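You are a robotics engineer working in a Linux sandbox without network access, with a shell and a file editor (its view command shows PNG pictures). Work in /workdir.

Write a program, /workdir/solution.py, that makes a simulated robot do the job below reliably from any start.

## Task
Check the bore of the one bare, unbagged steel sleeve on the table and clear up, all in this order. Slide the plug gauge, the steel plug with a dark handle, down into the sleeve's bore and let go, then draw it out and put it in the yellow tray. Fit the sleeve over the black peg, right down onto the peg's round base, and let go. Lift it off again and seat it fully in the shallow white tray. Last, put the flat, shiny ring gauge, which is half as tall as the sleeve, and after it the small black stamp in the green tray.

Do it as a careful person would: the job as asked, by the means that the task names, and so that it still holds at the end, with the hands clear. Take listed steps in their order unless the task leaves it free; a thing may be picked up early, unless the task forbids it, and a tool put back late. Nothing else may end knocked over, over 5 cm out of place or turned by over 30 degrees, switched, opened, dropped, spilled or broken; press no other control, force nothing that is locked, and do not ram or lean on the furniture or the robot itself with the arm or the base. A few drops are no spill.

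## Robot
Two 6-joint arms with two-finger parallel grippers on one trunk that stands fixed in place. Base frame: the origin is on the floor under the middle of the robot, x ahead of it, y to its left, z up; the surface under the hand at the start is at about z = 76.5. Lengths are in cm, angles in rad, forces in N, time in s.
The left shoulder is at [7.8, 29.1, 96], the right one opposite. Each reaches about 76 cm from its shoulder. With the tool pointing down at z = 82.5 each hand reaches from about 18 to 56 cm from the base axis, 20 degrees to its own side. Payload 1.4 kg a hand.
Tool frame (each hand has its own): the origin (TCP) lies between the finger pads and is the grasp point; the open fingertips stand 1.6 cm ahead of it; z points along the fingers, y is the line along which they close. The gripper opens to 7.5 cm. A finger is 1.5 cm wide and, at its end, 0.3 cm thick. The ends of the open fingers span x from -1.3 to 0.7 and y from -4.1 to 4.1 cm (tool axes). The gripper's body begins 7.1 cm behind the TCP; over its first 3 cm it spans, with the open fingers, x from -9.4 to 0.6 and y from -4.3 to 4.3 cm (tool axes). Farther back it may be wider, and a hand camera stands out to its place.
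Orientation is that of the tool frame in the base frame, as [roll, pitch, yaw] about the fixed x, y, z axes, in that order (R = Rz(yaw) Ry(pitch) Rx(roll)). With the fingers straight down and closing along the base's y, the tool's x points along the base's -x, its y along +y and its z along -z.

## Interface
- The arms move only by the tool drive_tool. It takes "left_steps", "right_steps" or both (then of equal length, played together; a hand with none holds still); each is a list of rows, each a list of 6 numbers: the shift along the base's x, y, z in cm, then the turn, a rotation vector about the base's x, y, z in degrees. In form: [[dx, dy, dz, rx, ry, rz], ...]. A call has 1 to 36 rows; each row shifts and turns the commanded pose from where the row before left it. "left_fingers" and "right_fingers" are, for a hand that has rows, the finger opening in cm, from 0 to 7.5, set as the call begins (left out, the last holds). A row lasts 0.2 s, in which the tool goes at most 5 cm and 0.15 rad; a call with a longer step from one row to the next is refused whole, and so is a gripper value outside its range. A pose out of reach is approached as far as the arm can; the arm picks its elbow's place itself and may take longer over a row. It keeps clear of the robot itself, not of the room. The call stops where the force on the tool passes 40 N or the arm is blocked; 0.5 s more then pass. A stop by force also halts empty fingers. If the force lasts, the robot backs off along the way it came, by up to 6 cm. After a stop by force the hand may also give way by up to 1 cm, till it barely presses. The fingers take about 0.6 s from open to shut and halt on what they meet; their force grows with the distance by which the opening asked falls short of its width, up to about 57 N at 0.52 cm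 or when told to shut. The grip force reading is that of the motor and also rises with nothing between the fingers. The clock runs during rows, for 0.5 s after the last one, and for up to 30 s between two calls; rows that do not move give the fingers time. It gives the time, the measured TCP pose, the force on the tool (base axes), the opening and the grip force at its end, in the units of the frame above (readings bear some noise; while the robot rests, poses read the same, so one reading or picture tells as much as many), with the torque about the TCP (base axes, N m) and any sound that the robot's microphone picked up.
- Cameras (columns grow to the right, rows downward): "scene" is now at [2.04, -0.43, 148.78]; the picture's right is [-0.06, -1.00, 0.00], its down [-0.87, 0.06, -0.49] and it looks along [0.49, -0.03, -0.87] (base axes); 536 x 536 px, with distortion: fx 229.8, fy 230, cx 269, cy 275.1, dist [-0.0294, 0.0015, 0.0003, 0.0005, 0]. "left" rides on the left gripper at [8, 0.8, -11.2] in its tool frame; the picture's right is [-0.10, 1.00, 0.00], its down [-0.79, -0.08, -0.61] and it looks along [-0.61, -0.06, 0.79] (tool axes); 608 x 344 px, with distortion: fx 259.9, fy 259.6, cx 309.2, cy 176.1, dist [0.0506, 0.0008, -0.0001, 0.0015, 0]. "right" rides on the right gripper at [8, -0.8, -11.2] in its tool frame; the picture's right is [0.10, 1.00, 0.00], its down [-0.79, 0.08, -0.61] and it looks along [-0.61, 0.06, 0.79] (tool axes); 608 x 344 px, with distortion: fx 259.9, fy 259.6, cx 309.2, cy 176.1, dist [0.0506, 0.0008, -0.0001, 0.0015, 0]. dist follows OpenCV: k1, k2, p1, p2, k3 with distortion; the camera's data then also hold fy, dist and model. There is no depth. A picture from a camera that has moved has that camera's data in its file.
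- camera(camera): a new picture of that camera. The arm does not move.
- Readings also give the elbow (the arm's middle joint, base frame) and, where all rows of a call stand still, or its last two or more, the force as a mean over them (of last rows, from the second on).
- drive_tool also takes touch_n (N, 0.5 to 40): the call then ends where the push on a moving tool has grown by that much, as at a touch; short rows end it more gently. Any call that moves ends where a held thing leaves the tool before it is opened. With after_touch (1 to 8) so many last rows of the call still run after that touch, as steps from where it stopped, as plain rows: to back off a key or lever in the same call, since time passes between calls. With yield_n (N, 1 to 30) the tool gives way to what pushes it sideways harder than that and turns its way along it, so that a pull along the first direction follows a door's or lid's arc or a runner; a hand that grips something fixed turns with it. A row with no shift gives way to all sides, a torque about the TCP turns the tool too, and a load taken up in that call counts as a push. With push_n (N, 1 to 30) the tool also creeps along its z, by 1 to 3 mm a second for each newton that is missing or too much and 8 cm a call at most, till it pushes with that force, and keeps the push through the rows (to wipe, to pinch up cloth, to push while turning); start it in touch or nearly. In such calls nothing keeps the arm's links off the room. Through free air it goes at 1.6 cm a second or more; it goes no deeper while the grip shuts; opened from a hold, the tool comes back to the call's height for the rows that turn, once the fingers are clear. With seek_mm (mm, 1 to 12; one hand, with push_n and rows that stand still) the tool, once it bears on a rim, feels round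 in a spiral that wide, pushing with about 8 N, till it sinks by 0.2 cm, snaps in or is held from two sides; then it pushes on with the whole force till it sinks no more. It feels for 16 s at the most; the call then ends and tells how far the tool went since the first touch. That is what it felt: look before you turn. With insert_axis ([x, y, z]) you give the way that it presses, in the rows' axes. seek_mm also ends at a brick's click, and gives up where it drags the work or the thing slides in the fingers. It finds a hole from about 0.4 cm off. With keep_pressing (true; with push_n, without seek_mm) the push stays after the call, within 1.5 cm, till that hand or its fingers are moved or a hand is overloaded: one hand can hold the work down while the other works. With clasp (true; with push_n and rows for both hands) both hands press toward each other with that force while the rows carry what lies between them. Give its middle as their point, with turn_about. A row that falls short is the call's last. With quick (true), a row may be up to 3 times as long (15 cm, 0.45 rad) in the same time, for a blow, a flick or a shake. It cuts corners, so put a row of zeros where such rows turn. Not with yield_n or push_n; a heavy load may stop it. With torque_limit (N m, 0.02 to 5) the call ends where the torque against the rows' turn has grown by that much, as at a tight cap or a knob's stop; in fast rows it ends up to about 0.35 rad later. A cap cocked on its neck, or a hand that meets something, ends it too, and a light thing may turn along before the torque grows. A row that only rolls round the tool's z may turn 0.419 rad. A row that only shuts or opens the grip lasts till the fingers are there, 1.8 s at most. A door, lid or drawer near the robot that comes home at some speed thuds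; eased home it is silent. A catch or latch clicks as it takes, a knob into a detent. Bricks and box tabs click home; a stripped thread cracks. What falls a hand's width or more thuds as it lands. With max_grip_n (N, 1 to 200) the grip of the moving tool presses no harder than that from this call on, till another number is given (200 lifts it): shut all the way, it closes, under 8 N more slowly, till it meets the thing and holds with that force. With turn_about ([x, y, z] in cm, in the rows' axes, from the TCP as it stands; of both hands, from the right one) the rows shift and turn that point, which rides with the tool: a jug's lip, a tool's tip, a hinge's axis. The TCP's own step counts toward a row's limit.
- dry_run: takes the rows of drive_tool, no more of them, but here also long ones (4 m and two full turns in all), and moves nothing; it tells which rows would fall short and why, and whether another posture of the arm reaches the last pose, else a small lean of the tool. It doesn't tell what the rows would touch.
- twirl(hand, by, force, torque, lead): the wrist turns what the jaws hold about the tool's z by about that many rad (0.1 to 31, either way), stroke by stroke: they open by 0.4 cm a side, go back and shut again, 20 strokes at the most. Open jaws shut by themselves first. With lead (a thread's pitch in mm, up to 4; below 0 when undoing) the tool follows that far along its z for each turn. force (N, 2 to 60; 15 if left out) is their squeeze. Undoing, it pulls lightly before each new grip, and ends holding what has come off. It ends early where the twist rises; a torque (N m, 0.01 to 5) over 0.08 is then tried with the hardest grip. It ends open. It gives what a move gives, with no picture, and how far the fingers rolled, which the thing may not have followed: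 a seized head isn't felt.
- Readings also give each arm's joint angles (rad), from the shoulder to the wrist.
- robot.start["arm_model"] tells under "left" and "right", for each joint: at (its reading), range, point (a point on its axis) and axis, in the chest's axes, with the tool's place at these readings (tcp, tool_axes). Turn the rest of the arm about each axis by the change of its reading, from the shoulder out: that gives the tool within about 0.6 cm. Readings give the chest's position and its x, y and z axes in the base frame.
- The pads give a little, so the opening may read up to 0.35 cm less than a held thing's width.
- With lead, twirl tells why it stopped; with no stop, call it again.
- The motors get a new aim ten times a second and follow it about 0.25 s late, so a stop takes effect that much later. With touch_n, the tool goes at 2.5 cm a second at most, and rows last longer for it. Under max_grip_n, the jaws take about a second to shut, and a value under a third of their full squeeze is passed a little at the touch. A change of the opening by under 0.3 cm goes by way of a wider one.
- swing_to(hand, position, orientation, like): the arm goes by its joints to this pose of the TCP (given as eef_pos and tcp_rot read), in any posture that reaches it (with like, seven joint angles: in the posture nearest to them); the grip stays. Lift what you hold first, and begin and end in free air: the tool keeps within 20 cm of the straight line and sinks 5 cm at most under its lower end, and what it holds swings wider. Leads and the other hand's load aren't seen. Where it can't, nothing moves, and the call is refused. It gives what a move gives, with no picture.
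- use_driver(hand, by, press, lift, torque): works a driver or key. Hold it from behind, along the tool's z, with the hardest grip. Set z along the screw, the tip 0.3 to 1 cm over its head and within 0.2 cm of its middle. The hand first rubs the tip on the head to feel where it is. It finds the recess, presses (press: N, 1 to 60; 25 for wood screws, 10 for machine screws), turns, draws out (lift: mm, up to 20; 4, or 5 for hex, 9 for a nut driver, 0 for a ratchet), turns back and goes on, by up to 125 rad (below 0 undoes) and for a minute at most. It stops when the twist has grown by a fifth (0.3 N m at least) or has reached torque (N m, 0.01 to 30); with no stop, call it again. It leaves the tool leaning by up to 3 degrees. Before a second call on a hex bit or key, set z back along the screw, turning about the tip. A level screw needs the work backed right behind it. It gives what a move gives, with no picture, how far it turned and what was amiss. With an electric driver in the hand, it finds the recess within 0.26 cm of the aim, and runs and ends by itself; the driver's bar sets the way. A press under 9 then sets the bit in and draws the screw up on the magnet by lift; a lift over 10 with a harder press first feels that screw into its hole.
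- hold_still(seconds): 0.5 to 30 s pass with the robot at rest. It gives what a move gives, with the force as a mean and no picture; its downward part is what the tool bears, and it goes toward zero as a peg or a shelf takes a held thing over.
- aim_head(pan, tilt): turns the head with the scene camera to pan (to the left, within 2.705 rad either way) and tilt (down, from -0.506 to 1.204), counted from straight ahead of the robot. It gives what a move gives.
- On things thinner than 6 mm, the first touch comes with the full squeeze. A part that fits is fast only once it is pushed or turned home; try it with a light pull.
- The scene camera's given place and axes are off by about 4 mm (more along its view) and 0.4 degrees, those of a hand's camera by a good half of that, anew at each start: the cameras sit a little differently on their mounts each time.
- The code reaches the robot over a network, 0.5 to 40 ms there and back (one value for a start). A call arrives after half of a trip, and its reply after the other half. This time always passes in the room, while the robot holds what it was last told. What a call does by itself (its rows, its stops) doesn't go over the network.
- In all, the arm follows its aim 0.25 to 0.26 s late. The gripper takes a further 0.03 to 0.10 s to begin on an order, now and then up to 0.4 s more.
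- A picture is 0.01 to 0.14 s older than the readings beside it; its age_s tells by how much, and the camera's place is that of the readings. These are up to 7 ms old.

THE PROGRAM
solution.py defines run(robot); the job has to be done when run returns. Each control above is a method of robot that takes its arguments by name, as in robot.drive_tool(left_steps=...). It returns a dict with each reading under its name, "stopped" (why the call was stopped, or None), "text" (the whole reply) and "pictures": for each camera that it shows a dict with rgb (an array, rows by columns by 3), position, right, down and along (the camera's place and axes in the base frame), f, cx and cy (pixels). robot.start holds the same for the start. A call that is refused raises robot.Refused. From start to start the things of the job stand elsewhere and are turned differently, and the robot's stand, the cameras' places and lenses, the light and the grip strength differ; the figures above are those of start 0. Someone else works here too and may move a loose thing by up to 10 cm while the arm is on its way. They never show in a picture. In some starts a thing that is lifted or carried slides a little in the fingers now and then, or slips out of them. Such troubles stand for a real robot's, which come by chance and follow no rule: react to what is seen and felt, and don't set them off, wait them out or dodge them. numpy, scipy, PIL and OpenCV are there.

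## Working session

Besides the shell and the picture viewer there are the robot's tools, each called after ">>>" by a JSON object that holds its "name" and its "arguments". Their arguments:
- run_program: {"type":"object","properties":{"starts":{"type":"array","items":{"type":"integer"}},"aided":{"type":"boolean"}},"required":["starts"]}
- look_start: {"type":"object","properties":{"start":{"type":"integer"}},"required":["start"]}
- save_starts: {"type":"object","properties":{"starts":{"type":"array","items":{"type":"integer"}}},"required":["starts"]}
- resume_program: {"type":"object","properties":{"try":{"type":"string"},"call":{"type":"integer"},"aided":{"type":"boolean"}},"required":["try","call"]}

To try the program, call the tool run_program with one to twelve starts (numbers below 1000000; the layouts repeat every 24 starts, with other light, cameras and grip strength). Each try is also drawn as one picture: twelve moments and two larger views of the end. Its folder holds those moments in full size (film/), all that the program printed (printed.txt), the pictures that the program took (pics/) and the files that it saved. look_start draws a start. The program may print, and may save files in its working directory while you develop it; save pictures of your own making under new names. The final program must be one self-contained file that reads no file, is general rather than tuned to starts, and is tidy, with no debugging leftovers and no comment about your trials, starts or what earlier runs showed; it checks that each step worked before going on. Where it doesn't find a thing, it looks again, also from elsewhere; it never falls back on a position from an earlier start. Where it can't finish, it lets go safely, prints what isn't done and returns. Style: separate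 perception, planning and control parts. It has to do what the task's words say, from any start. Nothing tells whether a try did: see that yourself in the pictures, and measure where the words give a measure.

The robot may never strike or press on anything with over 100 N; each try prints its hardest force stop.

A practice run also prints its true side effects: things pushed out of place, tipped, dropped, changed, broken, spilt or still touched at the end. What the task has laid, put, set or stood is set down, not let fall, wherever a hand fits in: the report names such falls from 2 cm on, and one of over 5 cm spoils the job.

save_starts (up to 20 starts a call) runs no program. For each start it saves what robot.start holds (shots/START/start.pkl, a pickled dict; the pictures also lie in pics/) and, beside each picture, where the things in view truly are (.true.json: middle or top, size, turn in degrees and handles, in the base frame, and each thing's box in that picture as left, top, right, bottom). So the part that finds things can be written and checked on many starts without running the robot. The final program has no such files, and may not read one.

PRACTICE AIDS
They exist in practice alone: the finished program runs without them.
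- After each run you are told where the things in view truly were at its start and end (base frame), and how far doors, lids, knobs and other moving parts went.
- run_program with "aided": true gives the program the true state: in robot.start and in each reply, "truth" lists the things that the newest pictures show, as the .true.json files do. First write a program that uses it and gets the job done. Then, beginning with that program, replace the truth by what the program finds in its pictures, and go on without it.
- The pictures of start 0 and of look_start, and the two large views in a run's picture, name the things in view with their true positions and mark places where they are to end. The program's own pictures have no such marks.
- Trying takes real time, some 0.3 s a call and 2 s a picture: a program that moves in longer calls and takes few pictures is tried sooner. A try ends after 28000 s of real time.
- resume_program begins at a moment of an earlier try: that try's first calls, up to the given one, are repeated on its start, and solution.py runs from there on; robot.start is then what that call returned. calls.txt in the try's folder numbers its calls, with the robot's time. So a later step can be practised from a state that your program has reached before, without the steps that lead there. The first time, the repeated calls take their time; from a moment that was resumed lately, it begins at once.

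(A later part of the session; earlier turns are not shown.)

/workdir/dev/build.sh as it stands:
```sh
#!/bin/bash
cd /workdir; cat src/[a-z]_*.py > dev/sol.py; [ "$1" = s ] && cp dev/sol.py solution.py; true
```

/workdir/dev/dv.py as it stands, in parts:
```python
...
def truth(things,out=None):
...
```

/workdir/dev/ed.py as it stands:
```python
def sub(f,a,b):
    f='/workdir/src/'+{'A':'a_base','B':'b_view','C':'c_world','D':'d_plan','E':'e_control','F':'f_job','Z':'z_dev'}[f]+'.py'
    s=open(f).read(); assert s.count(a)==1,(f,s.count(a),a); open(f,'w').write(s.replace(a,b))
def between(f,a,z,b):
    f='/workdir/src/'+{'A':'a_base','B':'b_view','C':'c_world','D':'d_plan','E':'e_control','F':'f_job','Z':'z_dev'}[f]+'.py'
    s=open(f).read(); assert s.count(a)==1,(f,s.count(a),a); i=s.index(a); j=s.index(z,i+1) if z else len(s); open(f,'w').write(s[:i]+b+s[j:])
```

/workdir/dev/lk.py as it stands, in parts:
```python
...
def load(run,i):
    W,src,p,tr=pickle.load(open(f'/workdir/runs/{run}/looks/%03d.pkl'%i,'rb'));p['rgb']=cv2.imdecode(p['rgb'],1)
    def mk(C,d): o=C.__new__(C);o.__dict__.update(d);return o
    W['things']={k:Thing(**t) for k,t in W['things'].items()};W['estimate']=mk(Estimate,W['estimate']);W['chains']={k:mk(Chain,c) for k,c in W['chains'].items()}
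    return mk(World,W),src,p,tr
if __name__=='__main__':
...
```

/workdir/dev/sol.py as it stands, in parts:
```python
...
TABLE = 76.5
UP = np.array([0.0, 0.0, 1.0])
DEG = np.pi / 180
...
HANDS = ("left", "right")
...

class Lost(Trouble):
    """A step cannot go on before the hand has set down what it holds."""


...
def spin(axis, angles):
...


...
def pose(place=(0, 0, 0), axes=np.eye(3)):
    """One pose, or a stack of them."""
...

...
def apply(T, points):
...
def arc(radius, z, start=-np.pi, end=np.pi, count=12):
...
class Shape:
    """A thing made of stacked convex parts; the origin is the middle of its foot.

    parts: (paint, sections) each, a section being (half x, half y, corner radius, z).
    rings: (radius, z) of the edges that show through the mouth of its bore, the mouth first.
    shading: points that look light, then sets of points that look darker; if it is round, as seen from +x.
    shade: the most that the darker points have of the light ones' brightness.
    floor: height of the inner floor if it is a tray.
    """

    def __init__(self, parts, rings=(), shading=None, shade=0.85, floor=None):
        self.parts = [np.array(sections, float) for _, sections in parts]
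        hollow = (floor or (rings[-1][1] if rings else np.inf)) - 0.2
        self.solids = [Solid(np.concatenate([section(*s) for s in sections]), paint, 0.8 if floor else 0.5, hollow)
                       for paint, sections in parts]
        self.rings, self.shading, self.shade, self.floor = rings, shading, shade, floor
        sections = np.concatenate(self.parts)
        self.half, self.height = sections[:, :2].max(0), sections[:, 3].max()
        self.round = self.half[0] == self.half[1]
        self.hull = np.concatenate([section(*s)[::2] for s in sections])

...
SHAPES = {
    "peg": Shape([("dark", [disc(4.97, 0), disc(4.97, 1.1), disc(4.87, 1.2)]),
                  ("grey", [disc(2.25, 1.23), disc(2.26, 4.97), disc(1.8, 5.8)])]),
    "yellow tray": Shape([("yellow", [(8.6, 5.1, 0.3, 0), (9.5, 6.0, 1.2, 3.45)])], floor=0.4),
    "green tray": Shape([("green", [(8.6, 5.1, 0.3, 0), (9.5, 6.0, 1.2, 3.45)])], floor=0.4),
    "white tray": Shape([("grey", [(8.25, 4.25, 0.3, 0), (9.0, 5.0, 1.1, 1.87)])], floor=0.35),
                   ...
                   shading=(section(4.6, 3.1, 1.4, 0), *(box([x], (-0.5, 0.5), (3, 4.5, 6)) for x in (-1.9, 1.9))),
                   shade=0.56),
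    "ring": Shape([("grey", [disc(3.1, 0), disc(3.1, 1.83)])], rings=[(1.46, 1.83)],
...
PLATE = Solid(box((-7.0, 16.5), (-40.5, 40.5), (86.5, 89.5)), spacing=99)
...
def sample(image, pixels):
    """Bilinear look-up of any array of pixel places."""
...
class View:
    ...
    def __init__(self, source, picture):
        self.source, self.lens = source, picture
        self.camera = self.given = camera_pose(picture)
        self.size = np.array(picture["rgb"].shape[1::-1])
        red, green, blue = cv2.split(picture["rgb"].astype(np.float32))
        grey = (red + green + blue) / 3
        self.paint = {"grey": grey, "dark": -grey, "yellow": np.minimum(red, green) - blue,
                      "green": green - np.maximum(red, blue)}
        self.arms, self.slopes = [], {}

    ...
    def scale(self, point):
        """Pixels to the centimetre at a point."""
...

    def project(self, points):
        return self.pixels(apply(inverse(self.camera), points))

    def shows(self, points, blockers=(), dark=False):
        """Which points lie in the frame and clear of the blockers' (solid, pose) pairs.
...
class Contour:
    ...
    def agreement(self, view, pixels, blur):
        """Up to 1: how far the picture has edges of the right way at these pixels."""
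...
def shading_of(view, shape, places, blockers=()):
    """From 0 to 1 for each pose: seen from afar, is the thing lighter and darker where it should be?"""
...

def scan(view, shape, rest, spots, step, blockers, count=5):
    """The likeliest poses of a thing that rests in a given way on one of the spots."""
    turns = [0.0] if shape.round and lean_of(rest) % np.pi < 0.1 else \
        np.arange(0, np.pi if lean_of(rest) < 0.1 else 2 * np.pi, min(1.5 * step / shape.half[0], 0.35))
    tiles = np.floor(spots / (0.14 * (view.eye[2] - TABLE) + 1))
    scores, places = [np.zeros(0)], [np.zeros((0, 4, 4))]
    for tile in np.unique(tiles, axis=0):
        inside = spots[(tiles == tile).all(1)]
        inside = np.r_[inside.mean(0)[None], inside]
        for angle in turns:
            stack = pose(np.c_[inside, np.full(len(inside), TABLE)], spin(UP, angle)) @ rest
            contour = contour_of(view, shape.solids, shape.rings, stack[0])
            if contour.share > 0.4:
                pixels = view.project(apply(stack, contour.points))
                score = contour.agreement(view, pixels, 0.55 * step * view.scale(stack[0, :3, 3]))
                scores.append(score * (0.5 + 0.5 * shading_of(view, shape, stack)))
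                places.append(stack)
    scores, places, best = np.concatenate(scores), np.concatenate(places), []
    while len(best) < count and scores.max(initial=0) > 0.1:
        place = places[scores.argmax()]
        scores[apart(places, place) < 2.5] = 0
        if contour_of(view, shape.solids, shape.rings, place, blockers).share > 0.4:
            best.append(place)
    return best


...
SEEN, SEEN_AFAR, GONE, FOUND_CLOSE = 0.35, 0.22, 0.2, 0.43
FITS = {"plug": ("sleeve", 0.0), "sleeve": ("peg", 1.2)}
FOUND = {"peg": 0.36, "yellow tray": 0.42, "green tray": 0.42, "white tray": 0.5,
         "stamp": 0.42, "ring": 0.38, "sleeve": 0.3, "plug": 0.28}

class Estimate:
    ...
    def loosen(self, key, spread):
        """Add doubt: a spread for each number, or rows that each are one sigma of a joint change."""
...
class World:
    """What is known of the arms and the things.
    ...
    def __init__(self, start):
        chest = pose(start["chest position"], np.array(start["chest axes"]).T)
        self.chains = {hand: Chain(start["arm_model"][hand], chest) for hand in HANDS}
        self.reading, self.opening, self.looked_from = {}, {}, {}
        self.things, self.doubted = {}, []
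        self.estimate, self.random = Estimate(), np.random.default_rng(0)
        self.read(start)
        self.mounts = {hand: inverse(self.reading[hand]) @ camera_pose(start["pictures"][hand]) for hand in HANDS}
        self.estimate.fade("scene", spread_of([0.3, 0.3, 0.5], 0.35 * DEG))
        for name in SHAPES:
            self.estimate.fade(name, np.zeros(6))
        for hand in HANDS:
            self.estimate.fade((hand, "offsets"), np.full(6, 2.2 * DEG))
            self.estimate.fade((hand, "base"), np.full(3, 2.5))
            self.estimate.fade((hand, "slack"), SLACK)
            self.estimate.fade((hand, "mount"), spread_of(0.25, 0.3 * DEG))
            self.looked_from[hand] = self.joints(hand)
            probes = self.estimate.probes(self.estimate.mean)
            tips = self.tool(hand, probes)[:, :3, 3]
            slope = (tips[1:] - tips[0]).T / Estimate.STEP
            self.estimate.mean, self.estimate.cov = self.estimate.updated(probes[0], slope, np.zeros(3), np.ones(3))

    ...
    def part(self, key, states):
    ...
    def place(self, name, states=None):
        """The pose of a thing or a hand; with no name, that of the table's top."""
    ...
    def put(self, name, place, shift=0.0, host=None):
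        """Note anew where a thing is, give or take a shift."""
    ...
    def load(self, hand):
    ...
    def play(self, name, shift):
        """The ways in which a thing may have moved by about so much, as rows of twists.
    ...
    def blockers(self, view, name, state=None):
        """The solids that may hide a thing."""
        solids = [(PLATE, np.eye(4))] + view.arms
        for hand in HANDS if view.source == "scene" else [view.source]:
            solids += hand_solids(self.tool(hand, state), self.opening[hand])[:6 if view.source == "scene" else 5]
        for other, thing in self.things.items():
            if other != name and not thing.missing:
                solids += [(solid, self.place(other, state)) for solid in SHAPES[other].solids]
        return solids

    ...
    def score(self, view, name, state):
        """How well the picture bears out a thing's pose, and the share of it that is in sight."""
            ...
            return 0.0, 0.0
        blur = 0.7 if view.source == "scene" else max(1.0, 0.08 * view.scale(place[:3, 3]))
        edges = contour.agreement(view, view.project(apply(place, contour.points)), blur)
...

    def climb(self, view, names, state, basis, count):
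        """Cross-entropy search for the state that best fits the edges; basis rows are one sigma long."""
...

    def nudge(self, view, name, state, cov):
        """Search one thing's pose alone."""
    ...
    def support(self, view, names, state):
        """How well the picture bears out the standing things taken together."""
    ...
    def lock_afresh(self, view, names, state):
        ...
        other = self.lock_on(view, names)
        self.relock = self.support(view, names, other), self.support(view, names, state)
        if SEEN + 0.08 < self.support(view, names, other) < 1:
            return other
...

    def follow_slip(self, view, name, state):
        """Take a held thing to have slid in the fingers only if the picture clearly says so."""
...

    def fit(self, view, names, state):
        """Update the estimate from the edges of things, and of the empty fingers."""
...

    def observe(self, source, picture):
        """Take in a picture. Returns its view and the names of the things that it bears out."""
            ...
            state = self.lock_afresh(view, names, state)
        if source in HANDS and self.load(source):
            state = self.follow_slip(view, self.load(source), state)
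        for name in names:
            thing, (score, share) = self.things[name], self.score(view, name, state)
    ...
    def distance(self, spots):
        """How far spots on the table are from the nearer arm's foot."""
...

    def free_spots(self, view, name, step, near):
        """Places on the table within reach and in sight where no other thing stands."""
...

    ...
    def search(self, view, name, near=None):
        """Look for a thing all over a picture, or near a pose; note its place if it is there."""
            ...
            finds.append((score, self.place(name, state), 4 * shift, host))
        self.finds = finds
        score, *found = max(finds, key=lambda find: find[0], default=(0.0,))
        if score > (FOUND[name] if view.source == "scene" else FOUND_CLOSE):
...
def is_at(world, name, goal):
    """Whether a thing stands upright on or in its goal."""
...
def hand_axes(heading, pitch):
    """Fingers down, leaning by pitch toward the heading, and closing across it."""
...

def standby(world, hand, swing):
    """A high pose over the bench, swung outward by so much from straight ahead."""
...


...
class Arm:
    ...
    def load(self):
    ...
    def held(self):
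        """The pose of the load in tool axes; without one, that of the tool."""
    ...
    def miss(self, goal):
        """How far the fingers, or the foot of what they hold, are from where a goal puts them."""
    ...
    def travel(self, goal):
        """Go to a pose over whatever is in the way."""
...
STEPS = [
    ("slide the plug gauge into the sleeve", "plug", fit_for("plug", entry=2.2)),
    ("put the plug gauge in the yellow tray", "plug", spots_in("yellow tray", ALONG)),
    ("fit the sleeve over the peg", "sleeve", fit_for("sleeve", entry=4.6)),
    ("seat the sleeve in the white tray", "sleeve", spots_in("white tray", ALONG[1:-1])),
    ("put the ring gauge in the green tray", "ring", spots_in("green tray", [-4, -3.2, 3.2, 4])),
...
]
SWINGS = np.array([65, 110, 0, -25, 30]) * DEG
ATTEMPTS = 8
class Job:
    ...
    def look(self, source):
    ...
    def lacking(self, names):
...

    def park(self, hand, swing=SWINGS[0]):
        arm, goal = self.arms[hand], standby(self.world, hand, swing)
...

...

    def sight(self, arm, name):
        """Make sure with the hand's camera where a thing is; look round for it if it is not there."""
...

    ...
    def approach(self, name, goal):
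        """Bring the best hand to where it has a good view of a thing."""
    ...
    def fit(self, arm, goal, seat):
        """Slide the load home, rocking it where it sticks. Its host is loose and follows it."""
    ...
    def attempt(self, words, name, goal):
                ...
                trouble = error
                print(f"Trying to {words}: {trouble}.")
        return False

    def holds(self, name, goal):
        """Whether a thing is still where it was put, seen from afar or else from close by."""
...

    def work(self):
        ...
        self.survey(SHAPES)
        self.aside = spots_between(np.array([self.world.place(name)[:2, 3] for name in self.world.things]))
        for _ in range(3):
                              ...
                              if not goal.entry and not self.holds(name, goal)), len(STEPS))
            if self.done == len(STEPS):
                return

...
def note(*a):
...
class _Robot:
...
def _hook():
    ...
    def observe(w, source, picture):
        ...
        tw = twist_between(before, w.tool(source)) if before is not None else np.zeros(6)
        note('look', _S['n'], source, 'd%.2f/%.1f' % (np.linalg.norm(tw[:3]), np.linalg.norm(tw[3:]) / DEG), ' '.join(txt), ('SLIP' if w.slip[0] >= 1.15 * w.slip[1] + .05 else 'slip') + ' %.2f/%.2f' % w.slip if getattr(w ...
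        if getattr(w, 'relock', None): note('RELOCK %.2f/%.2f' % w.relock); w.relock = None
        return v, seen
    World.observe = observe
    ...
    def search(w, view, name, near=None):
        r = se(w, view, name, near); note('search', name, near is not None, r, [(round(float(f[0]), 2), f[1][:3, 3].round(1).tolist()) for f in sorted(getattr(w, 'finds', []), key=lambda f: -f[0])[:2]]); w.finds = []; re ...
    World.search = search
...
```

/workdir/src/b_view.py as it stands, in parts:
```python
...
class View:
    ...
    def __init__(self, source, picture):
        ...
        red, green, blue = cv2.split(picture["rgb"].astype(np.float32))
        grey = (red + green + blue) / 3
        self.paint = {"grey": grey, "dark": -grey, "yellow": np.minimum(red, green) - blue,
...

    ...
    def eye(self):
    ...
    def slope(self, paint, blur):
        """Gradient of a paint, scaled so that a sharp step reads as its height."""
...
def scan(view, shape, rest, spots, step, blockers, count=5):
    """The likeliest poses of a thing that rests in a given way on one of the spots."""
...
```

View /workdir/view/a.png

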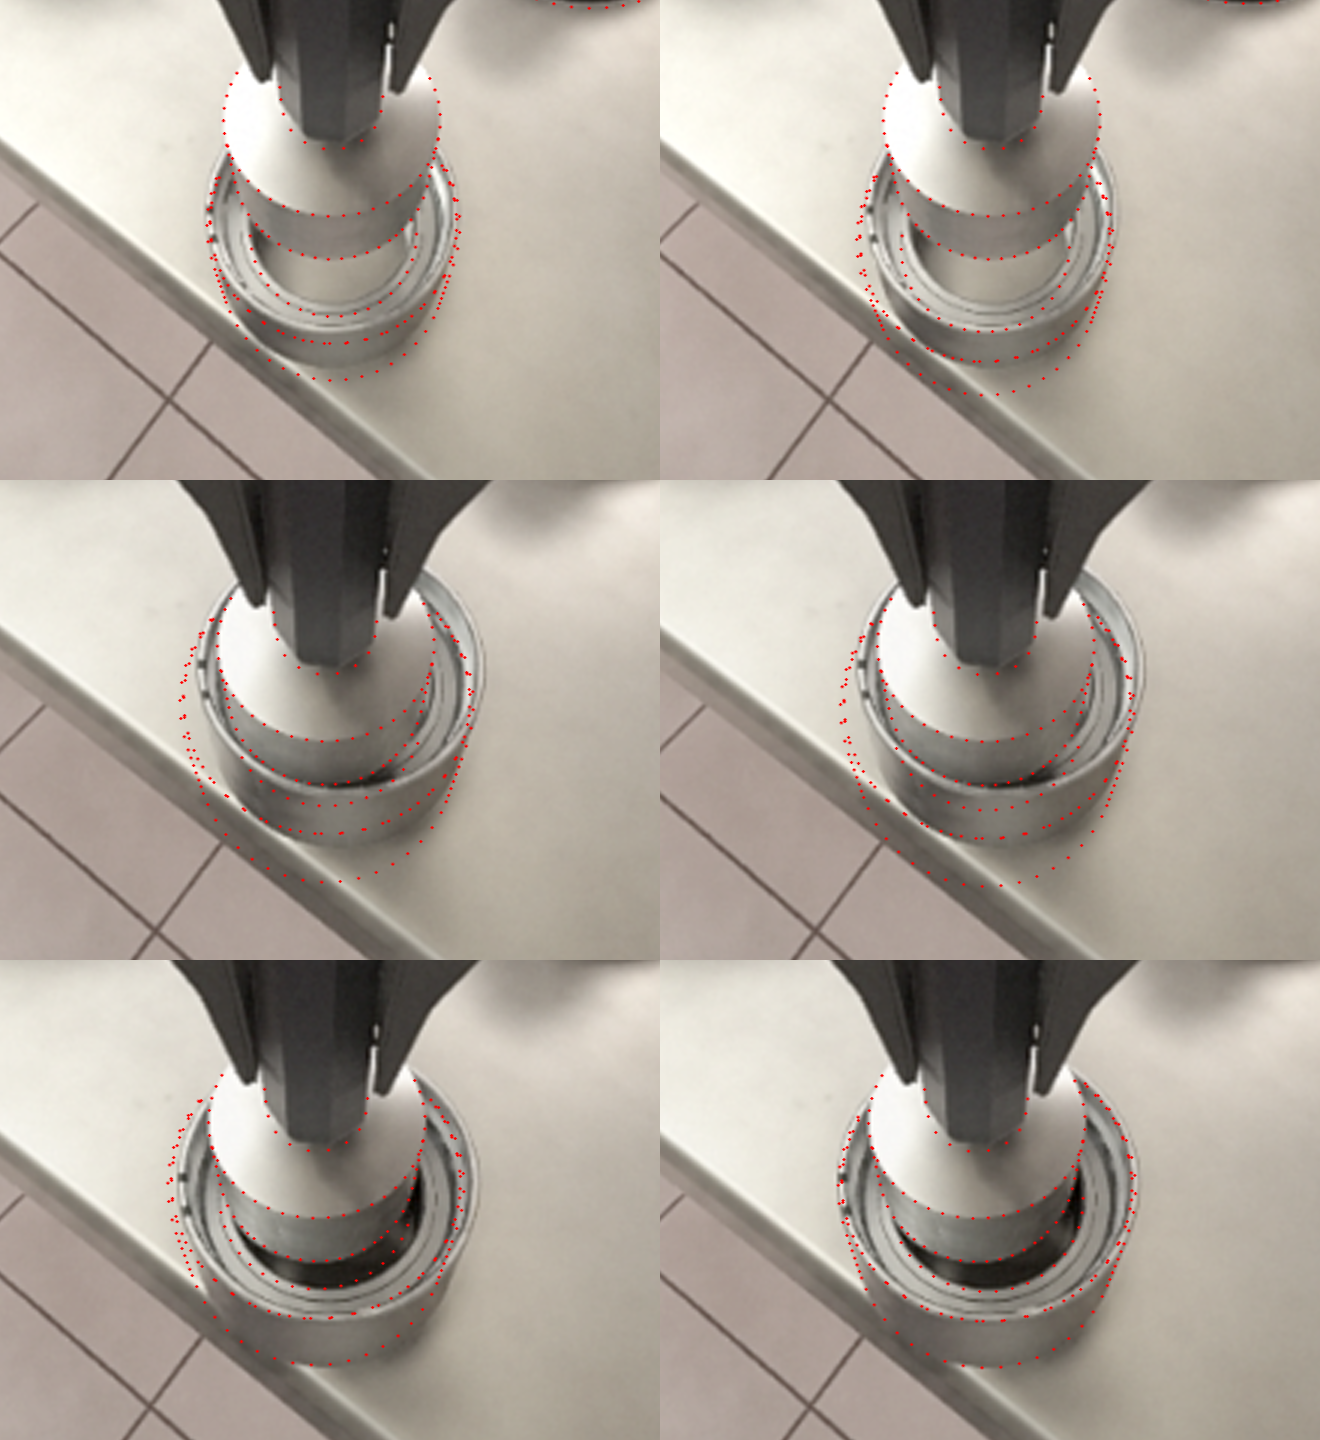

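```bash
cd /workdir/dev; while pgrep -f ev1.py >/dev/null; do sleep 5; done; cat ev1_?.log | head; cat > ev2.py <<'E'
from dv import *
R=sum([pickle.load(open(f'ev1_{k}.pkl','rb')) for k in (0,1)],[])
keys=sorted({(r[4],'hand' if r[5] in HANDS else str(r[5]),r[2]=='scene') for r in R})
tags=list(dict.fromkeys(r[3] for r in R));print(tags)
for k in keys:
    out=''
    for t in tags:
        X=[r for r in R if (r[4],'hand' if r[5] in HANDS else str(r[5]),r[2]=='scene')==k and r[3]==t and r[7]>.45 and (k[2] or r[8]<30)]
        if not X: continue
        a=np.array([r[6] for r in X]);p=np.array([r[9] for r in X]);p=p[np.isfinite(p)]
        out+=' | %.2f %.2f %.2f'%tuple(np.percentile(a,[0,10,50]))+(' ph %.2f %.2f'%tuple(np.percentile(p,[85,100])) if len(p) else '')
    print('%-36s %3d'%(k,len(X)),out)
E
python3 ev2.py
```

```text
['base', 'minmax', 'tint.7', 'tint1.5', 'tint+1.5']
('peg', 'None', False)               146  | 0.39 0.50 0.56 ph 0.11 0.46 | 0.39 0.51 0.57 ph 0.12 0.26 | 0.39 0.50 0.56 ph 0.11 0.26 | 0.38 0.50 0.56 ph 0.12 0.26 | 0.38 0.50 0.56 ph 0.12 0.30
('peg', 'None', True)                 24  | 0.49 0.51 0.53 | 0.49 0.51 0.53 | 0.49 0.51 0.53 | 0.49 0.51 0.53 | 0.49 0.51 0.53
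('plug', 'None', False)               24  | 0.42 0.44 0.48 ph 0.17 0.23 | 0.45 0.47 0.50 ph 0.16 0.22 | 0.44 0.46 0.49 ph 0.17 0.22 | 0.44 0.47 0.49 ph 0.15 0.22 | 0.44 0.47 0.49 ph 0.16 0.23
('plug', 'None', True)                 2  | 0.38 0.38 0.40 | 0.40 0.40 0.42 | 0.38 0.38 0.40 | 0.38 0.38 0.40 | 0.38 0.38 0.40
('plug', 'hand', False)              147  | 0.27 0.39 0.47 | 0.27 0.40 0.47 | 0.27 0.39 0.47 | 0.27 0.39 0.49 | 0.27 0.40 0.48
('plug', 'sleeve', False)             32  | 0.35 0.47 0.52 ph 0.08 0.17 | 0.36 0.48 0.52 ph 0.08 0.17 | 0.36 0.48 0.52 ph 0.08 0.17 | 0.37 0.48 0.52 ph 0.10 0.14 | 0.37 0.48 0.52 ph 0.14 0.21
('plug', 'yellow tray', False)         8  | 0.42 0.44 0.47 ph 0.10 0.12 | 0.49 0.51 0.53 ph -0.02 -0.02 | 0.48 0.50 0.52 ph 0.09 0.14 | 0.57 0.58 0.59 ph 0.09 0.13 | 0.50 0.50 0.56 ph 0.09 0.10
('plug', 'yellow tray', True)         23  | 0.31 0.35 0.40 | 0.48 0.48 0.49 | 0.45 0.46 0.47 | 0.52 0.52 0.53 | 0.52 0.54 0.55
('ring', 'None', False)               31  | 0.03 0.50 0.58 ph 0.14 0.25 | 0.03 0.50 0.58 ph 0.13 0.25 | 0.03 0.50 0.58 ph 0.13 0.15 | 0.03 0.50 0.58 ph 0.13 0.20 | 0.03 0.50 0.58 ph 0.13 0.17
('ring', 'None', True)                 1  | 0.71 0.71 0.71 | 0.72 0.72 0.72 | 0.71 0.71 0.71 | 0.71 0.71 0.71 | 0.71 0.71 0.71
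('ring', 'green tray', False)         49  | 0.54 0.70 0.74 ph 0.15 0.37 | 0.54 0.70 0.75 ph 0.15 0.17 | 0.56 0.71 0.76 ph 0.17 0.76 | 0.61 0.74 0.79 ph 0.17 0.20 | 0.40 0.63 0.76 ph 0.17 0.26
('ring', 'green tray', True)          22  | 0.56 0.73 0.74 | 0.55 0.72 0.74 | 0.55 0.72 0.74 | 0.54 0.73 0.73 | 0.56 0.73 0.74
('ring', 'hand', False)               61  | 0.39 0.57 0.70 | 0.41 0.60 0.70 | 0.47 0.60 0.71 | 0.57 0.61 0.71 | 0.45 0.51 0.67
('sleeve', 'None', False)            130  | 0.33 0.43 0.55 ph 0.16 0.30 | 0.32 0.43 0.55 ph 0.16 0.31 | 0.33 0.43 0.55 ph 0.16 0.27 | 0.33 0.43 0.55 ph 0.15 0.34 | 0.33 0.43 0.55 ph 0.16 0.30
('sleeve', 'None', True)               2  | 0.44 0.44 0.45 | 0.45 0.45 0.45 | 0.44 0.44 0.45 | 0.44 0.44 0.45 | 0.44 0.44 0.45
('sleeve', 'hand', False)            130  | 0.42 0.48 0.55 | 0.41 0.47 0.55 | 0.42 0.47 0.55 | 0.42 0.48 0.55 | 0.42 0.48 0.55
('sleeve', 'peg', False)              34  | 0.36 0.46 0.58 ph 0.19 0.24 | 0.40 0.49 0.58 ph 0.22 0.26 | 0.37 0.50 0.58 ph 0.24 0.39 | 0.37 0.48 0.58 ph 0.22 0.42 | 0.37 0.49 0.59 ph 0.24 0.25
('sleeve', 'white tray', False)       12  | 0.49 0.51 0.56 ph 0.26 0.27 | 0.48 0.52 0.55 ph 0.26 0.26 | 0.49 0.51 0.56 ph 0.26 0.28 | 0.47 0.51 0.56 ph 0.21 0.26 | 0.48 0.51 0.56 ph 0.26 0.26
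('sleeve', 'white tray', True)        23  | 0.29 0.30 0.31 | 0.30 0.31 0.32 | 0.29 0.30 0.31 | 0.29 0.30 0.31 | 0.29 0.30 0.31
('stamp', 'None', False)              60  | 0.24 0.31 0.42 ph 0.10 0.21 | 0.26 0.32 0.42 ph 0.07 0.18 | 0.25 0.32 0.43 ph 0.10 0.19 | 0.26 0.32 0.42 ph 0.11 0.22 | 0.27 0.33 0.42 ph 0.09 0.28
('stamp', 'None', True)                1  | 0.53 0.53 0.53 | 0.53 0.53 0.53 | 0.54 0.54 0.54 | 0.53 0.53 0.53 | 0.53 0.53 0.53
('stamp', 'green tray', False)         8  | 0.30 0.32 0.37 ph 0.03 0.03 | 0.32 0.35 0.42 ph 0.15 0.15 | 0.34 0.34 0.42 ph 0.15 0.15 | 0.40 0.41 0.47 ph 0.18 0.18 | 0.37 0.39 0.46 ph 0.13 0.13
('stamp', 'green tray', True)         23  | 0.13 0.13 0.14 | 0.13 0.13 0.14 | 0.11 0.12 0.13 | 0.13 0.13 0.15 | 0.18 0.19 0.23
('stamp', 'hand', False)              61  | 0.32 0.37 0.42 | 0.31 0.36 0.44 | 0.31 0.35 0.43 | 0.27 0.37 0.45 | 0.30 0.38 0.44
```

```bash
cd /workdir/dev; cat > ed1.py <<'E'
from dv import *
def front_edge(view, blockers, behind):
    spots = np.mgrid[-10:80:0.5, -75:75:0.5].reshape(2, -1).T
    points = np.c_[spots, np.full(len(spots), TABLE)]
    top = sample(view.lens["rgb"].astype(np.float32), view.project(points)).reshape(180, 300, 3)
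    slopes = np.stack(np.gradient(cv2.GaussianBlur(top, (0, 0), BL), axis=(0, 1)), -1).reshape(-1, 3, 2)
    keep = view.shows(points, blockers)
    spots, slopes, lines = spots[keep], slopes[keep], []
    for normal in arc(1, 0, -np.pi / 2, np.pi / 2, 120)[:, :2]:
        across, along = (np.linalg.norm(slopes @ way, axis=1) for way in (normal, normal[::-1] * [1, -1]))
        offsets = spots @ normal
        near = (offsets > 0) & (offsets < (behind @ normal).min() - 4)
        votes = np.bincount(offsets[near].astype(int), ((across - 2*along) / (across + along + C))[near].clip(-0.0), 1)
        lines.append((votes.max(), normal, votes.argmax() + 0.5))
    return max(lines, key=lambda l: l[0]),lines
D=[]
for s in range(0,64):
    d=pickle.load(open(f'../shots/{s}/start.pkl','rb'));th=json.load(open(f'../shots/{s}/pics/000_scene.true.json'))['things'];T=truth(th)
    for h in HANDS: truth(json.load(open(f'../shots/{s}/pics/000_{h}.true.json'))['things'],T)
    w=World(d);v,_=w.observe('scene',d['pictures']['scene']);D.append((s,w,v,T,th))
for BL,C in ((1.5,4),(2.5,4),(1.5,10)):
  out=[]
  for s,w,v,T,th in D:
    t0=time.time();(sc,n,o),L=front_edge(v,w.blockers(v,None),np.array([T[k][:2,3] for k in T if 'tray' in k or k=='peg']))
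    out.append('%d:%.0f/%.0f/%.0f'%(s,np.arctan2(n[1],n[0])/DEG,T['peg'][:2,3]@n-o if 'peg' in T else -1,sc))
    if BL==1.5 and C==4 and s<24: print(s,[round(T[k][:2,3]@n-o) for k in ('sleeve','plug','ring','stamp') if k in T],sorted(round(np.array(t['centre'][:2])@n-o) for t in th if 'bagged' in t['name'])[:3],end=';')
  print('\n',BL,C,time.time()-t0,' '.join(out))
E
OMP_NUM_THREADS=1 python3 ed1.py
```

```text
0 [3, 11, 10, 12] [39];1 [4, 11, 11, 23] [39, 40, 41];2 [10, 12, 8, 10] [];3 [9, 10, 10, 10] [];4 [5, 10, 8, 13] [39, 40, 41];5 [5, 5, 7, 6] [40, 41, 42];6 [3, 17, 3, 5] [];7 [7, 7, 5, 18] [];8 [7, 8, 8, 12] [40];9 [4, 6, 12, 9] [40, 41, 42];10 [9, 10, 5, 17] [37, 38, 39];11 [8, 11, 10, 16] [38, 39, 40];12 [8, 19, 5, 7] [];13 [5, 15, 4, 1] [];14 [11, 3, 11, 4] [40, 41, 42];15 [8, 9, 12, 3] [40, 41, 42];16 [4, 4, 16, 16] [];17 [15, 9, 12, 8] [];18 [6, 20, 5, 3] [];19 [4, 7, 9, 16] [];20 [5, 9, 13, 9] [39, 40, 41];21 [10, 18, 12, 2] [37, 38, 39];22 [8, 8, 10] [41, 44, 48];23 [4, 9, 9, 3] [39, 40, 41];
 1.5 4 0.44687342643737793 0:-1/21/233 1:-1/21/171 2:-1/-1/305 3:-1/22/230 4:-1/21/262 5:-1/22/204 6:-1/-1/280 7:-1/21/165 8:43/21/143 9:-1/22/192 10:1/19/242 11:1/20/173 12:-1/21/245 13:-1/21/213 14:-1/22/203 15:-1/22/186 16:-1/22/159 17:-1/21/312 18:-1/22/197 19:-1/22/211 20:-1/21/197 21:1/19/223 22:44/21/158 23:-1/21/196 24:-1/22/241 25:-1/21/226 26:-1/21/200 27:-1/21/221 28:-1/22/264 29:-1/22/210 30:-1/21/204 31:-1/22/245 32:44/22/156 33:-1/22/210 34:-1/22/163 35:-1/21/195 36:-1/21/231 37:-1/22/221 38:-1/22/224 39:-1/21/207 40:-1/22/233 41:-1/21/239 42:-1/21/190 43:-1/21/259 44:-1/21/146 45:-1/21/234 46:43/21/142 47:-1/22/214 48:-1/22/235 49:-1/22/200 50:-1/21/276 51:-1/22/229 52:1/20/227 53:-1/22/193 54:-1/-1/273 55:-1/21/241 56:43/21/135 57:-1/22/188 58:-1/21/143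 59:-1/21/201 60:-1/21/258 61:-1/22/221 62:-1/22/213 63:1/20/230

 2.5 4 0.490206241607666 0:-1/21/205 1:-1/21/145 2:-1/-1/271 3:-1/22/214 4:-1/21/246 5:-1/22/174 6:-1/-1/231 7:-1/21/143 8:43/21/108 9:-1/22/174 10:-1/21/220 11:2/20/128 12:-1/21/214 13:1/20/181 14:-1/22/181 15:-1/22/144 16:-2/23/137 17:-1/21/273 18:-1/22/167 19:-1/22/168 20:1/19/184 21:-1/21/190 22:44/21/120 23:-1/21/149 24:-1/22/218 25:-1/21/175 26:1/20/168 27:-1/21/203 28:-1/22/227 29:-1/23/183 30:-1/22/162 31:-1/22/225 32:44/22/118 33:-1/22/173 34:-1/22/152 35:-1/21/160 36:1/20/215 37:-1/22/178 38:-1/22/194 39:1/19/167 40:1/20/201 41:1/20/210 42:-1/21/152 43:-1/21/232 44:1/20/127 45:-1/21/198 46:44/21/119 47:-1/22/172 48:-1/22/211 49:-1/22/165 50:-1/21/250 51:-1/22/212 52:-1/22/195 53:-1/23/166 54:-1/-1/231 55:-1/21/221 56:44/22/106 57:-1/21/142 58:-1/21/134 59:-1/21/167 60:-1/21/231 61:-1/22/185 62:-1/22/189 63:1/20/188

 1.5 10 0.5021488666534424 0:-1/21/189 1:-1/21/138 2:-1/-1/251 3:-1/22/184 4:-1/21/223 5:-1/22/167 6:-1/-1/228 7:-1/21/136 8:43/21/105 9:-1/21/153 10:1/19/200 11:1/20/137 12:-1/21/197 13:-1/21/166 14:1/20/167 15:-1/22/147 16:-1/21/128 17:-1/21/251 18:-1/22/156 19:-1/22/167 20:-1/21/163 21:1/19/187 22:44/21/121 23:-1/21/158 24:-1/22/196 25:-1/21/182 26:-1/21/153 27:1/19/182 28:-1/22/219 29:-1/22/170 30:-1/21/164 31:-1/22/199 32:44/22/117 33:-1/22/163 34:-1/22/133 35:-1/21/151 36:-1/21/186 37:-1/22/177 38:-1/21/179 39:-1/21/160 40:1/20/194 41:-1/21/198 42:-1/21/147 43:-1/21/213 44:-1/21/118 45:-1/21/188 46:43/21/106 47:-1/22/169 48:-1/21/188 49:-1/22/165 50:-1/21/219 51:1/20/193 52:1/20/186 53:-1/22/159 54:-1/-1/221 55:-1/21/197 56:43/21/97 57:-1/21/138 58:1/19/119 59:-1/21/152 60:-1/21/210 61:-1/22/170 62:-1/21/173 63:1/20/189
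```

```bash
cd /workdir/dev; cat > bg1.py <<'E'
from lk import *
import glob,os
P=np.concatenate([arc(r,3.42,count=c) for r,c in ((.4,6),(.8,12),(1.2,18),(1.6,24),(2.0,30))])
def feat(w,v):
    pts=apply(w.place('sleeve'),P);k=v.shows(pts,w.blockers(v,'sleeve'))
    if k.sum()<25: return None
    px=v.project(pts[k]);g=np.linalg.norm(sample(v.slope('grey',.7),px),axis=1);b=sample(v.paint['grey'],px)
    return [np.percentile(g,25),np.median(g),np.mean(b),k.sum(),np.linalg.norm(pts[0]-v.eye)]
A=[];B=[]
for run in sorted(os.path.basename(r) for r in glob.glob('/workdir/runs/01[023]_*')+glob.glob('/workdir/runs/009_*')):
    for i in list(range(2,9))+([14,20,25,30] if run=='012_start22' else []):
        try: w,src,p,tr=load(run,i)
        except Exception: continue
        if src=='scene': continue
        v,seen=w.observe(src,p)
        if 'sleeve' in seen and w.things['sleeve'].host is None and not any(t.host=='sleeve' for t in w.things.values()):
            f=feat(w,v)
            if f: (B if run=='012_start22' else A).append(f+[w.score(v,'sleeve',None)[0]]); 
            if f and run!='012_start22' and f[0]>14: print(run,i,np.array(f))
        if i in (2,3,4,5,6) and (run=='013_start22' or i==2):
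            w.things.pop('sleeve',None)
            sp=np.mgrid[-10:90:.5,-75:85:.5].reshape(2,-1).T;n=np.array([1,0]) if abs(w.place('white tray')[0,0])<.3 else np.array([.707,.707]) if 'white tray' in w.things else None
            sp=sp[((sp-w.place('peg')[:2,3])@n>14)&((sp-w.place('peg')[:2,3])@n<26)];sp=sp[v.shows(np.c_[sp,0*sp[:,0]+TABLE])&(np.linalg.norm(sp-v.eye[:2],axis=1)<45)]
            if len(sp):
              for pl in scan(v,SHAPES['sleeve'],np.eye(4),sp,.5,w.blockers(v,'sleeve'),3):
                w.put('sleeve',pl);st=w.nudge(v,'sleeve',w.estimate.mean,w.play('sleeve',.35)**2);sc=w.score(v,'sleeve',st)[0];w.put('sleeve',w.place('sleeve',st));f=feat(w,v)
                if f and sc>.3: B.append(f+[sc])
A,B=np.array(A),np.array(B);print(len(A));print(np.percentile(A,[0,10,50,90,100],axis=0));print(B[np.argsort(B[:,0])])
E
sed -i 's/grey = (red + green + blue) \/ 3/grey = (red + green + blue) \/ 3/' ../src/b_view.py; sed -i "s/w.place('white tray')\[0,0\])<.3 else np.array(\[.707,.707\]) if 'white tray' in w.things else None/w.place('peg')[1,3])<20 else np.array([.707,.707])/" bg1.py; sed -i "s/        if i in (2,3,4,5,6) and/        if 'peg' in w.things and i in (2,3,4,5,6) and/" bg1.py; OMP_NUM_THREADS=1 python3 bg1.py
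```

```text
012_start14 2 [14.02 22.13 93.13 90.   31.41]
33
[[  3.1    5.11  58.09  26.    19.85   0.37]
 [  4.41   9.73  66.57  36.    20.71   0.48]
 [  6.93  13.52  89.8   90.    23.95   0.64]
 [ 11.05  21.93 105.92  90.    37.47   0.68]
 [ 14.02  24.56 124.36  90.    54.53   0.7 ]]
[[  4.74   9.47  84.44  60.    41.12   0.31]
 [  5.56  12.31 113.77  33.    47.49   0.31]
 [  8.46  15.82 141.61  90.    46.33   0.47]
 [  8.95  13.78 137.44  90.    42.08   0.37]
 [  9.21  15.74 130.97  90.    47.5    0.46]
 [  9.45  17.55 167.69  90.    46.79   0.46]
 [  9.48  20.16 165.72  90.    46.48   0.38]
 [  9.71  18.27 137.74  87.    48.83   0.33]
 [ 10.31  18.11 149.58  90.    47.13   0.45]
 [ 10.51  17.47 141.87  90.    50.53   0.41]
 [ 10.79  21.86 113.45  73.    46.88   0.32]
 [ 10.85  17.66 148.82  90.    49.55   0.38]
 [ 11.13  18.95 150.79  90.    48.05   0.42]
 [ 11.28  19.94 150.01  90.    45.05   0.51]
 [ 11.4   20.89 139.08  90.    48.87   0.4 ]
 [ 11.45  19.56 173.03  90.    40.54   0.51]
 [ 11.66  19.41 154.74  90.    47.5    0.5 ]
 [ 12.09  22.41 157.6   45.    48.72   0.48]
 [ 12.29  19.65 148.36  90.    43.16   0.5 ]
 [ 12.63  21.06 143.99  90.    46.23   0.4 ]
 [ 12.7   19.03 186.97  90.    39.49   0.35]
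 [ 12.94  21.03 147.16  90.    38.8    0.44]
 [ 13.93  26.52 167.14  90.    47.13   0.39]
 [ 14.09  37.01 143.38  50.    50.25   0.37]
 [ 14.17  26.1  142.68  90.    45.61   0.53]
 [ 15.11  22.51 139.17  90.    41.03   0.49]
 [ 15.76  30.1  157.91  90.    42.15   0.32]
 [ 16.85  26.19 162.85  90.    43.19   0.37]
 [ 17.34  27.   146.78  90.    45.77   0.39]]
```

```bash
cd /workdir/dev; cat > p1.py <<'E'
from ed import *
sub('B','''        grey = (red + green + blue) / 3
        self.paint = {"grey": grey, "dark": -grey, "yellow": np.minimum(red, green) - blue,
                      "green": green - np.maximum(red, blue)}
''','''        grey, yellow, leafy = (red + green + blue) / 3, np.minimum(red, green) - blue, green - np.maximum(red, blue)
        tint = 1.5 * np.maximum(np.maximum(yellow - 22, leafy - 5), 0)
        self.paint = {"grey": grey - tint, "dark": -grey - tint, "yellow": yellow, "green": leafy}
''')
sub('B','''    def project(self, points):''','''    def blur_at(self, point):
        """The blur in pixels at which a thing's edges are compared with the picture."""
        return 0.7 if self.source == "scene" else max(1.0, 0.08 * self.scale(point))

    def project(self, points):''')
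sub('B','''def scan(view, shape, rest,''','''def table_spots(step):
    return np.mgrid[-10:80:step, -75:75:step].transpose(1, 2, 0)


def on_table(spots, height=0.0):
    return np.insert(spots, 2, TABLE + height, axis=-1)


def front_edge(view, blockers, behind):
    """The table's edge as normal and offset: the clearest line between the robot and some spots behind it."""
    spots = table_spots(0.5)
    top = cv2.GaussianBlur(sample(view.lens["rgb"].astype(np.float32), view.project(on_table(spots))), (0, 0), 1.5)
    slopes, spots = np.stack(np.gradient(top, axis=(0, 1)), -1).reshape(-1, 3, 2), spots.reshape(-1, 2)
    shown, lines = view.shows(on_table(spots), blockers), []
    for normal in arc(1, 0, -np.pi / 2, np.pi / 2, 120)[:, :2]:
        offsets = spots @ normal
        near = shown & (offsets > 0) & (offsets < (behind @ normal).min() - 4)
        across, along = (np.linalg.norm(slopes[near] @ way, axis=1) for way in (normal, normal[::-1] * [1, -1]))
        votes = np.bincount(offsets[near].astype(int), np.maximum(across - 2 * along, 0) / (across + along + 4), 1)
        lines.append((votes.max(), normal, votes.argmax() + 0.5))
    return max(lines, key=lambda line: line[0])[1:]


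def scan(view, shape, rest,''')
sub('B','pose(np.c_[inside, np.full(len(inside), TABLE)], spin(UP, angle))','pose(on_table(inside), spin(UP, angle))')
sub('A','''    floor: height of the inner floor if it is a tray.
''','''    floor: height of the inner floor if it is a tray.
    crisp: how well its edges show, next to those of the other things.
''')
sub('A','shade=0.85, floor=None):','shade=0.85, floor=None, crisp=1.0):')
sub('A','self.rings, self.shading, self.shade, self.floor = rings, shading, shade, floor','self.rings, self.shading, self.shade, self.floor, self.crisp = rings, shading, shade, floor, crisp')
sub('A','shade=0.56),','shade=0.56, crisp=0.78),')
sub('C','''FITS = {''','''SHIFTS = np.pad(np.mgrid[-1.5:1.5:25j, -1.5:1.5:25j].reshape(2, -1).T, ((0, 0), (0, 4)))
FIXTURES = ["peg", "yellow tray", "green tray", "white tray"]
FITS = {''')
sub('C','"stamp": 0.42, "ring"','"stamp": 0.5, "ring"')
sub('C','''        self.things, self.doubted = {}, []
''','''        self.things, self.doubted = {}, []
        self.inward, self.front, self.back = np.zeros(2), -np.inf, np.inf
''')
between('C','        blur = 0.7 if view.source','    def climb','''        edges = contour.agreement(view, view.project(apply(place, contour.points)), view.blur_at(place[:3, 3]))
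        if self.things[name].host is None:
            edges *= 0.5 + 0.5 * shading_of(view, SHAPES[name], place[None], self.blockers(view, name, state))[0]
        return edges / SHAPES[name].crisp, contour.share

''')
between('C','    def follow_slip','    def fit(','''    def slides(self, view, name, state):
        """States that fit the picture with a held thing slid down in the fingers by various lengths."""
        play = self.play(name, 1.0)
        near = play * np.r_[0.3, 1.0, np.full(6, 0.6)][:, None]
        states = np.tile(state, (6, 1))
        states[:, self.estimate.slots[name]] += np.outer(0.6 * np.arange(6), play[0])
        return [self.nudge(view, name, slid, near.T @ near) for slid in states]

    def shifts(self, view, name, state):
        """The state that fits the picture best with a standing thing shifted a little."""
        contour, states = self.contour(view, name, state), np.tile(state, (len(SHIFTS), 1))
        states[:, self.estimate.slots[name]] += SHIFTS
        places = self.place(name, states)
        scores = contour.agreement(view, view.project(apply(places, contour.points)), view.blur_at(places[0, :3, 3]))
        return [self.nudge(view, name, states[scores.argmax()], self.play(name, 0.1) ** 2)]

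    def follow(self, view, name, state):
        """Take a thing to have slid or shifted only if the picture clearly says so."""
        (score, share), held = self.score(view, name, state), self.things[name].host in HANDS
        if not held and share < 0.3:
            return state
        others = (self.slides if held else self.shifts)(view, name, state)
        scores, shares = np.array([self.score(view, name, other) for other in others]).T
        scores *= np.sqrt(np.minimum(shares / max(share, 0.1), 1))
        if max(scores) < max(1.15 * score + 0.05, 0.17 if held else SEEN + 0.05):
            return state
        best = others[np.argmax(scores)]
        note("FOLLOW", name, score, max(scores), self.part(name, best - state))
        self.estimate.loosen(name, self.play(name, 1.0 if held else 0.5 * np.linalg.norm(self.part(name, best - state))))
        return best

''')
sub('C','''        if source in HANDS and self.load(source):
            state = self.follow_slip(view, self.load(source), state)
''','''        for name in names if source in HANDS else ():
            state = self.follow(view, name, state)
''')
sub('C','''        self.relock = self.support(view, names, other), self.support(view, names, state)
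''','''        note("RELOCK", self.support(view, names, other), self.support(view, names, state))
''')
between('C','    def free_spots','        for other, thing in self.things.items():\n            if other != name and not thing.missing and thing.host is None','''    def bound(self, view):
        """Note the strip that the work lies in: from the table's edge to the last tray. Stock stands behind it."""
        places = np.array([self.place(name)[:2, 3] for name in self.things])
        self.inward, edge = front_edge(view, self.blockers(view, None), places)
        self.front, self.back = edge - 2, max((places @ self.inward).max() + 2, edge + 30)

    def free_spots(self, view, name, step, near):
        """Places in the strip, within reach and in sight, where no other thing stands."""
        spots = table_spots(step).reshape(-1, 2)
        spots = spots[self.distance(spots) < 72 if near is None else np.linalg.norm(spots - near[:2, 3], axis=1) < 14]
        spots = spots[(spots @ self.inward > self.front) & (spots @ self.inward < self.back + 10 * (name in FIXTURES))]
        points = on_table(spots, 0.5)
        free = view.shows(points, [(PLATE, np.eye(4))])
''')
sub('C','''        self.finds = finds
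''','''        note("finds", name, [(round(float(f[0]), 2), f[1][:3, 3].round(1).tolist()) for f in sorted(finds, key=lambda f: -f[0])[:2]]); self.finds = finds
''')
between('D','def standby',None,'''def standby(world, hand, swing, squint):
    """A high pose over the bench, swung outward from straight ahead, with the hand turned on by squint."""
    side = 1 if hand == "left" else -1
    place = world.chains[hand].foot[:2] + (27 if squint else 24) * spin(UP, side * swing)[:2, 0]
    return pose([*place, 103], hand_axes(side * (swing + squint), 0 if squint else 17 * DEG))
''')
sub('F','SWINGS = np.array([65, 110, 0, -25, 30]) * DEG','LOOKOUTS = np.array([(65, 0), (110, -90), (55, -90), (0, -90), (-25, 0), (25, 0), (40, 90), (110, 0)]) * DEG')
between('F','    def park(','    def sight(','''    def park(self, hand, lookout=LOOKOUTS[0]):
        arm, goal = self.arms[hand], standby(self.world, hand, *lookout)
        if not arm.load and arm.miss(goal) > 3:
            arm.travel(goal)

    def seek(self, source, names):
        """Take a picture and search it for those of some things whose places are not known."""
        view, _ = self.look(source)
        for name in self.lacking(names):
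            self.world.search(view, name)

    def survey(self, names):
        """Find things with the scene camera, failing that with the arms elsewhere, and with their cameras."""
        for count, lookout in enumerate(LOOKOUTS):
            for hand in HANDS:
                self.park(hand, lookout)
            for source in ("scene", *HANDS) if count else ["scene"]:
                self.seek(source, names)
                if not self.lacking(names):
                    return

    def find(self, names):
        """Know where things are. If one is nowhere, doubt what was taken for known, and look farther."""
        world = self.world
        self.seek("scene", SHAPES)
        if self.lacking(names):
            self.survey(names)
        if self.lacking(names):
            world.doubted, world.back = [], np.inf
            for name, thing in world.things.items():
                thing.missing |= name not in FIXTURES and thing.host is None
            self.survey(dict.fromkeys([*names, *world.things]))
        if self.lacking(names):
            raise Unfound(f"cannot find the {' and the '.join(self.lacking(names))}")

''')
sub('A','''class Lost(Trouble):''','''class Unfound(Trouble):
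    """A thing does not show from anywhere."""


class Lost(Trouble):''')
sub('F','''                print(f"Trying to {words}: {trouble}.")
''','''                print(f"Trying to {words}: {trouble}.")
                if isinstance(trouble, Unfound):
                    break
''')
between('F','    def holds(','        self.aside = spots_between','''    def holds(self, name, goal, seen):
        """Whether a thing is still where it was put, as seen from afar or else from close by."""
        if name not in seen:
            with suppress(Trouble):
                self.approach(name, goal)
        return is_at(self.world, name, goal)

    def first_undone(self):
        """The number of the first step whose result has not held."""
        for hand in HANDS:
            self.park(hand)
        _, seen = self.look("scene")
        return next((k for k, (_, name, goal) in enumerate(STEPS)
                     if not goal.entry and not self.holds(name, goal, seen)), len(STEPS))

    def work(self):
        """Do the steps in order, and do them again from the first one whose result has not held."""
        self.survey(FIXTURES)
        if not self.world.things:
            raise Unfound("cannot find the trays and the peg")
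        self.world.bound(self.look("scene")[0])
        self.survey(SHAPES)
''')
between('F','''            for hand in HANDS:
                self.park(hand)
            self.done = next''','            if self.done == len','''            self.done = self.first_undone()
''')
sub('Z',""", ('SLIP' if w.slip[0] >= 1.15 * w.slip[1] + .05 else 'slip') + ' %.2f/%.2f' % w.slip if getattr(w, 'slip', None) else ''); w.slip = None
        if getattr(w, 'relock', None): note('RELOCK %.2f/%.2f' % w.relock); w.relock = None
""",")\n")
sub('Z',"""note('search', name, near is not None, r, [(round(float(f[0]), 2), f[1][:3, 3].round(1).tolist()) for f in sorted(getattr(w, 'finds', []), key=lambda f: -f[0])[:2]]); w.finds = []; return r""","note('search', name, near is not None, r); return r")
E
python3 p1.py && ./build.sh; sed -i 's/    return mk(World,W),src,p,tr/    W.setdefault("inward",np.zeros(2));W.setdefault("front",-np.inf);W.setdefault("back",np.inf)\n    return mk(World,W),src,p,tr/' lk.py
cat > t8.py <<'E'
from lk import *
sol.note=lambda *a: print('    ',*a)
for seed in range(8):
    w,src,p,tr=load('012_start9',6);w.random=np.random.default_rng(seed);t0=time.time();v,seen=w.observe(src,p)
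    print(seed,'%.1fs'%(time.time()-t0),{n[:3]:'%.2f'%w.score(v,n,None)[0] for n in seen},(w.place('plug')-w.place('sleeve'))[:2,3]-(np.array(tr['plug']['centre'])-tr['sleeve']['centre'])[:2])
E
OMP_NUM_THREADS=1 python3 t8.py
```

```text
     FOLLOW sleeve 0.3623031995333729 0.46911232605279696 [0.65 0.31 0.   0.   0.   0.  ]
0 0.8s {'peg': '0.50', 'yel': '0.51', 'whi': '0.62', 'sta': '0.67', 'rin': '0.66', 'sle': '0.49', 'plu': '0.48'} [0.02 0.06]
1 0.8s {'peg': '0.50', 'yel': '0.29', 'whi': '0.54', 'sta': '0.69', 'rin': '0.66', 'sle': '0.36', 'plu': '0.48'} [0.69 0.28]
2 0.8s {'peg': '0.50', 'yel': '0.29', 'whi': '0.54', 'sta': '0.68', 'rin': '0.66', 'sle': '0.35', 'plu': '0.48'} [0.69 0.27]
     FOLLOW sleeve 0.3689149792660913 0.47848318119204064 [0.72 0.28 0.   0.   0.   0.  ]
3 0.8s {'peg': '0.50', 'yel': '0.51', 'whi': '0.62', 'sta': '0.67', 'rin': '0.66', 'sle': '0.49', 'plu': '0.48'} [0.02 0.06]
4 0.9s {'peg': '0.50', 'yel': '0.50', 'whi': '0.62', 'sta': '0.67', 'rin': '0.66', 'sle': '0.50', 'plu': '0.48'} [0.02 0.07]
5 0.8s {'peg': '0.50', 'yel': '0.50', 'whi': '0.62', 'sta': '0.67', 'rin': '0.66', 'sle': '0.49', 'plu': '0.48'} [0.02 0.06]
6 0.8s {'peg': '0.50', 'yel': '0.50', 'whi': '0.62', 'sta': '0.67', 'rin': '0.66', 'sle': '0.49', 'plu': '0.48'} [0.02 0.07]
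7 0.8s {'peg': '0.50', 'yel': '0.50', 'whi': '0.62', 'sta': '0.67', 'rin': '0.66', 'sle': '0.50', 'plu': '0.48'} [0.02 0.07]
```

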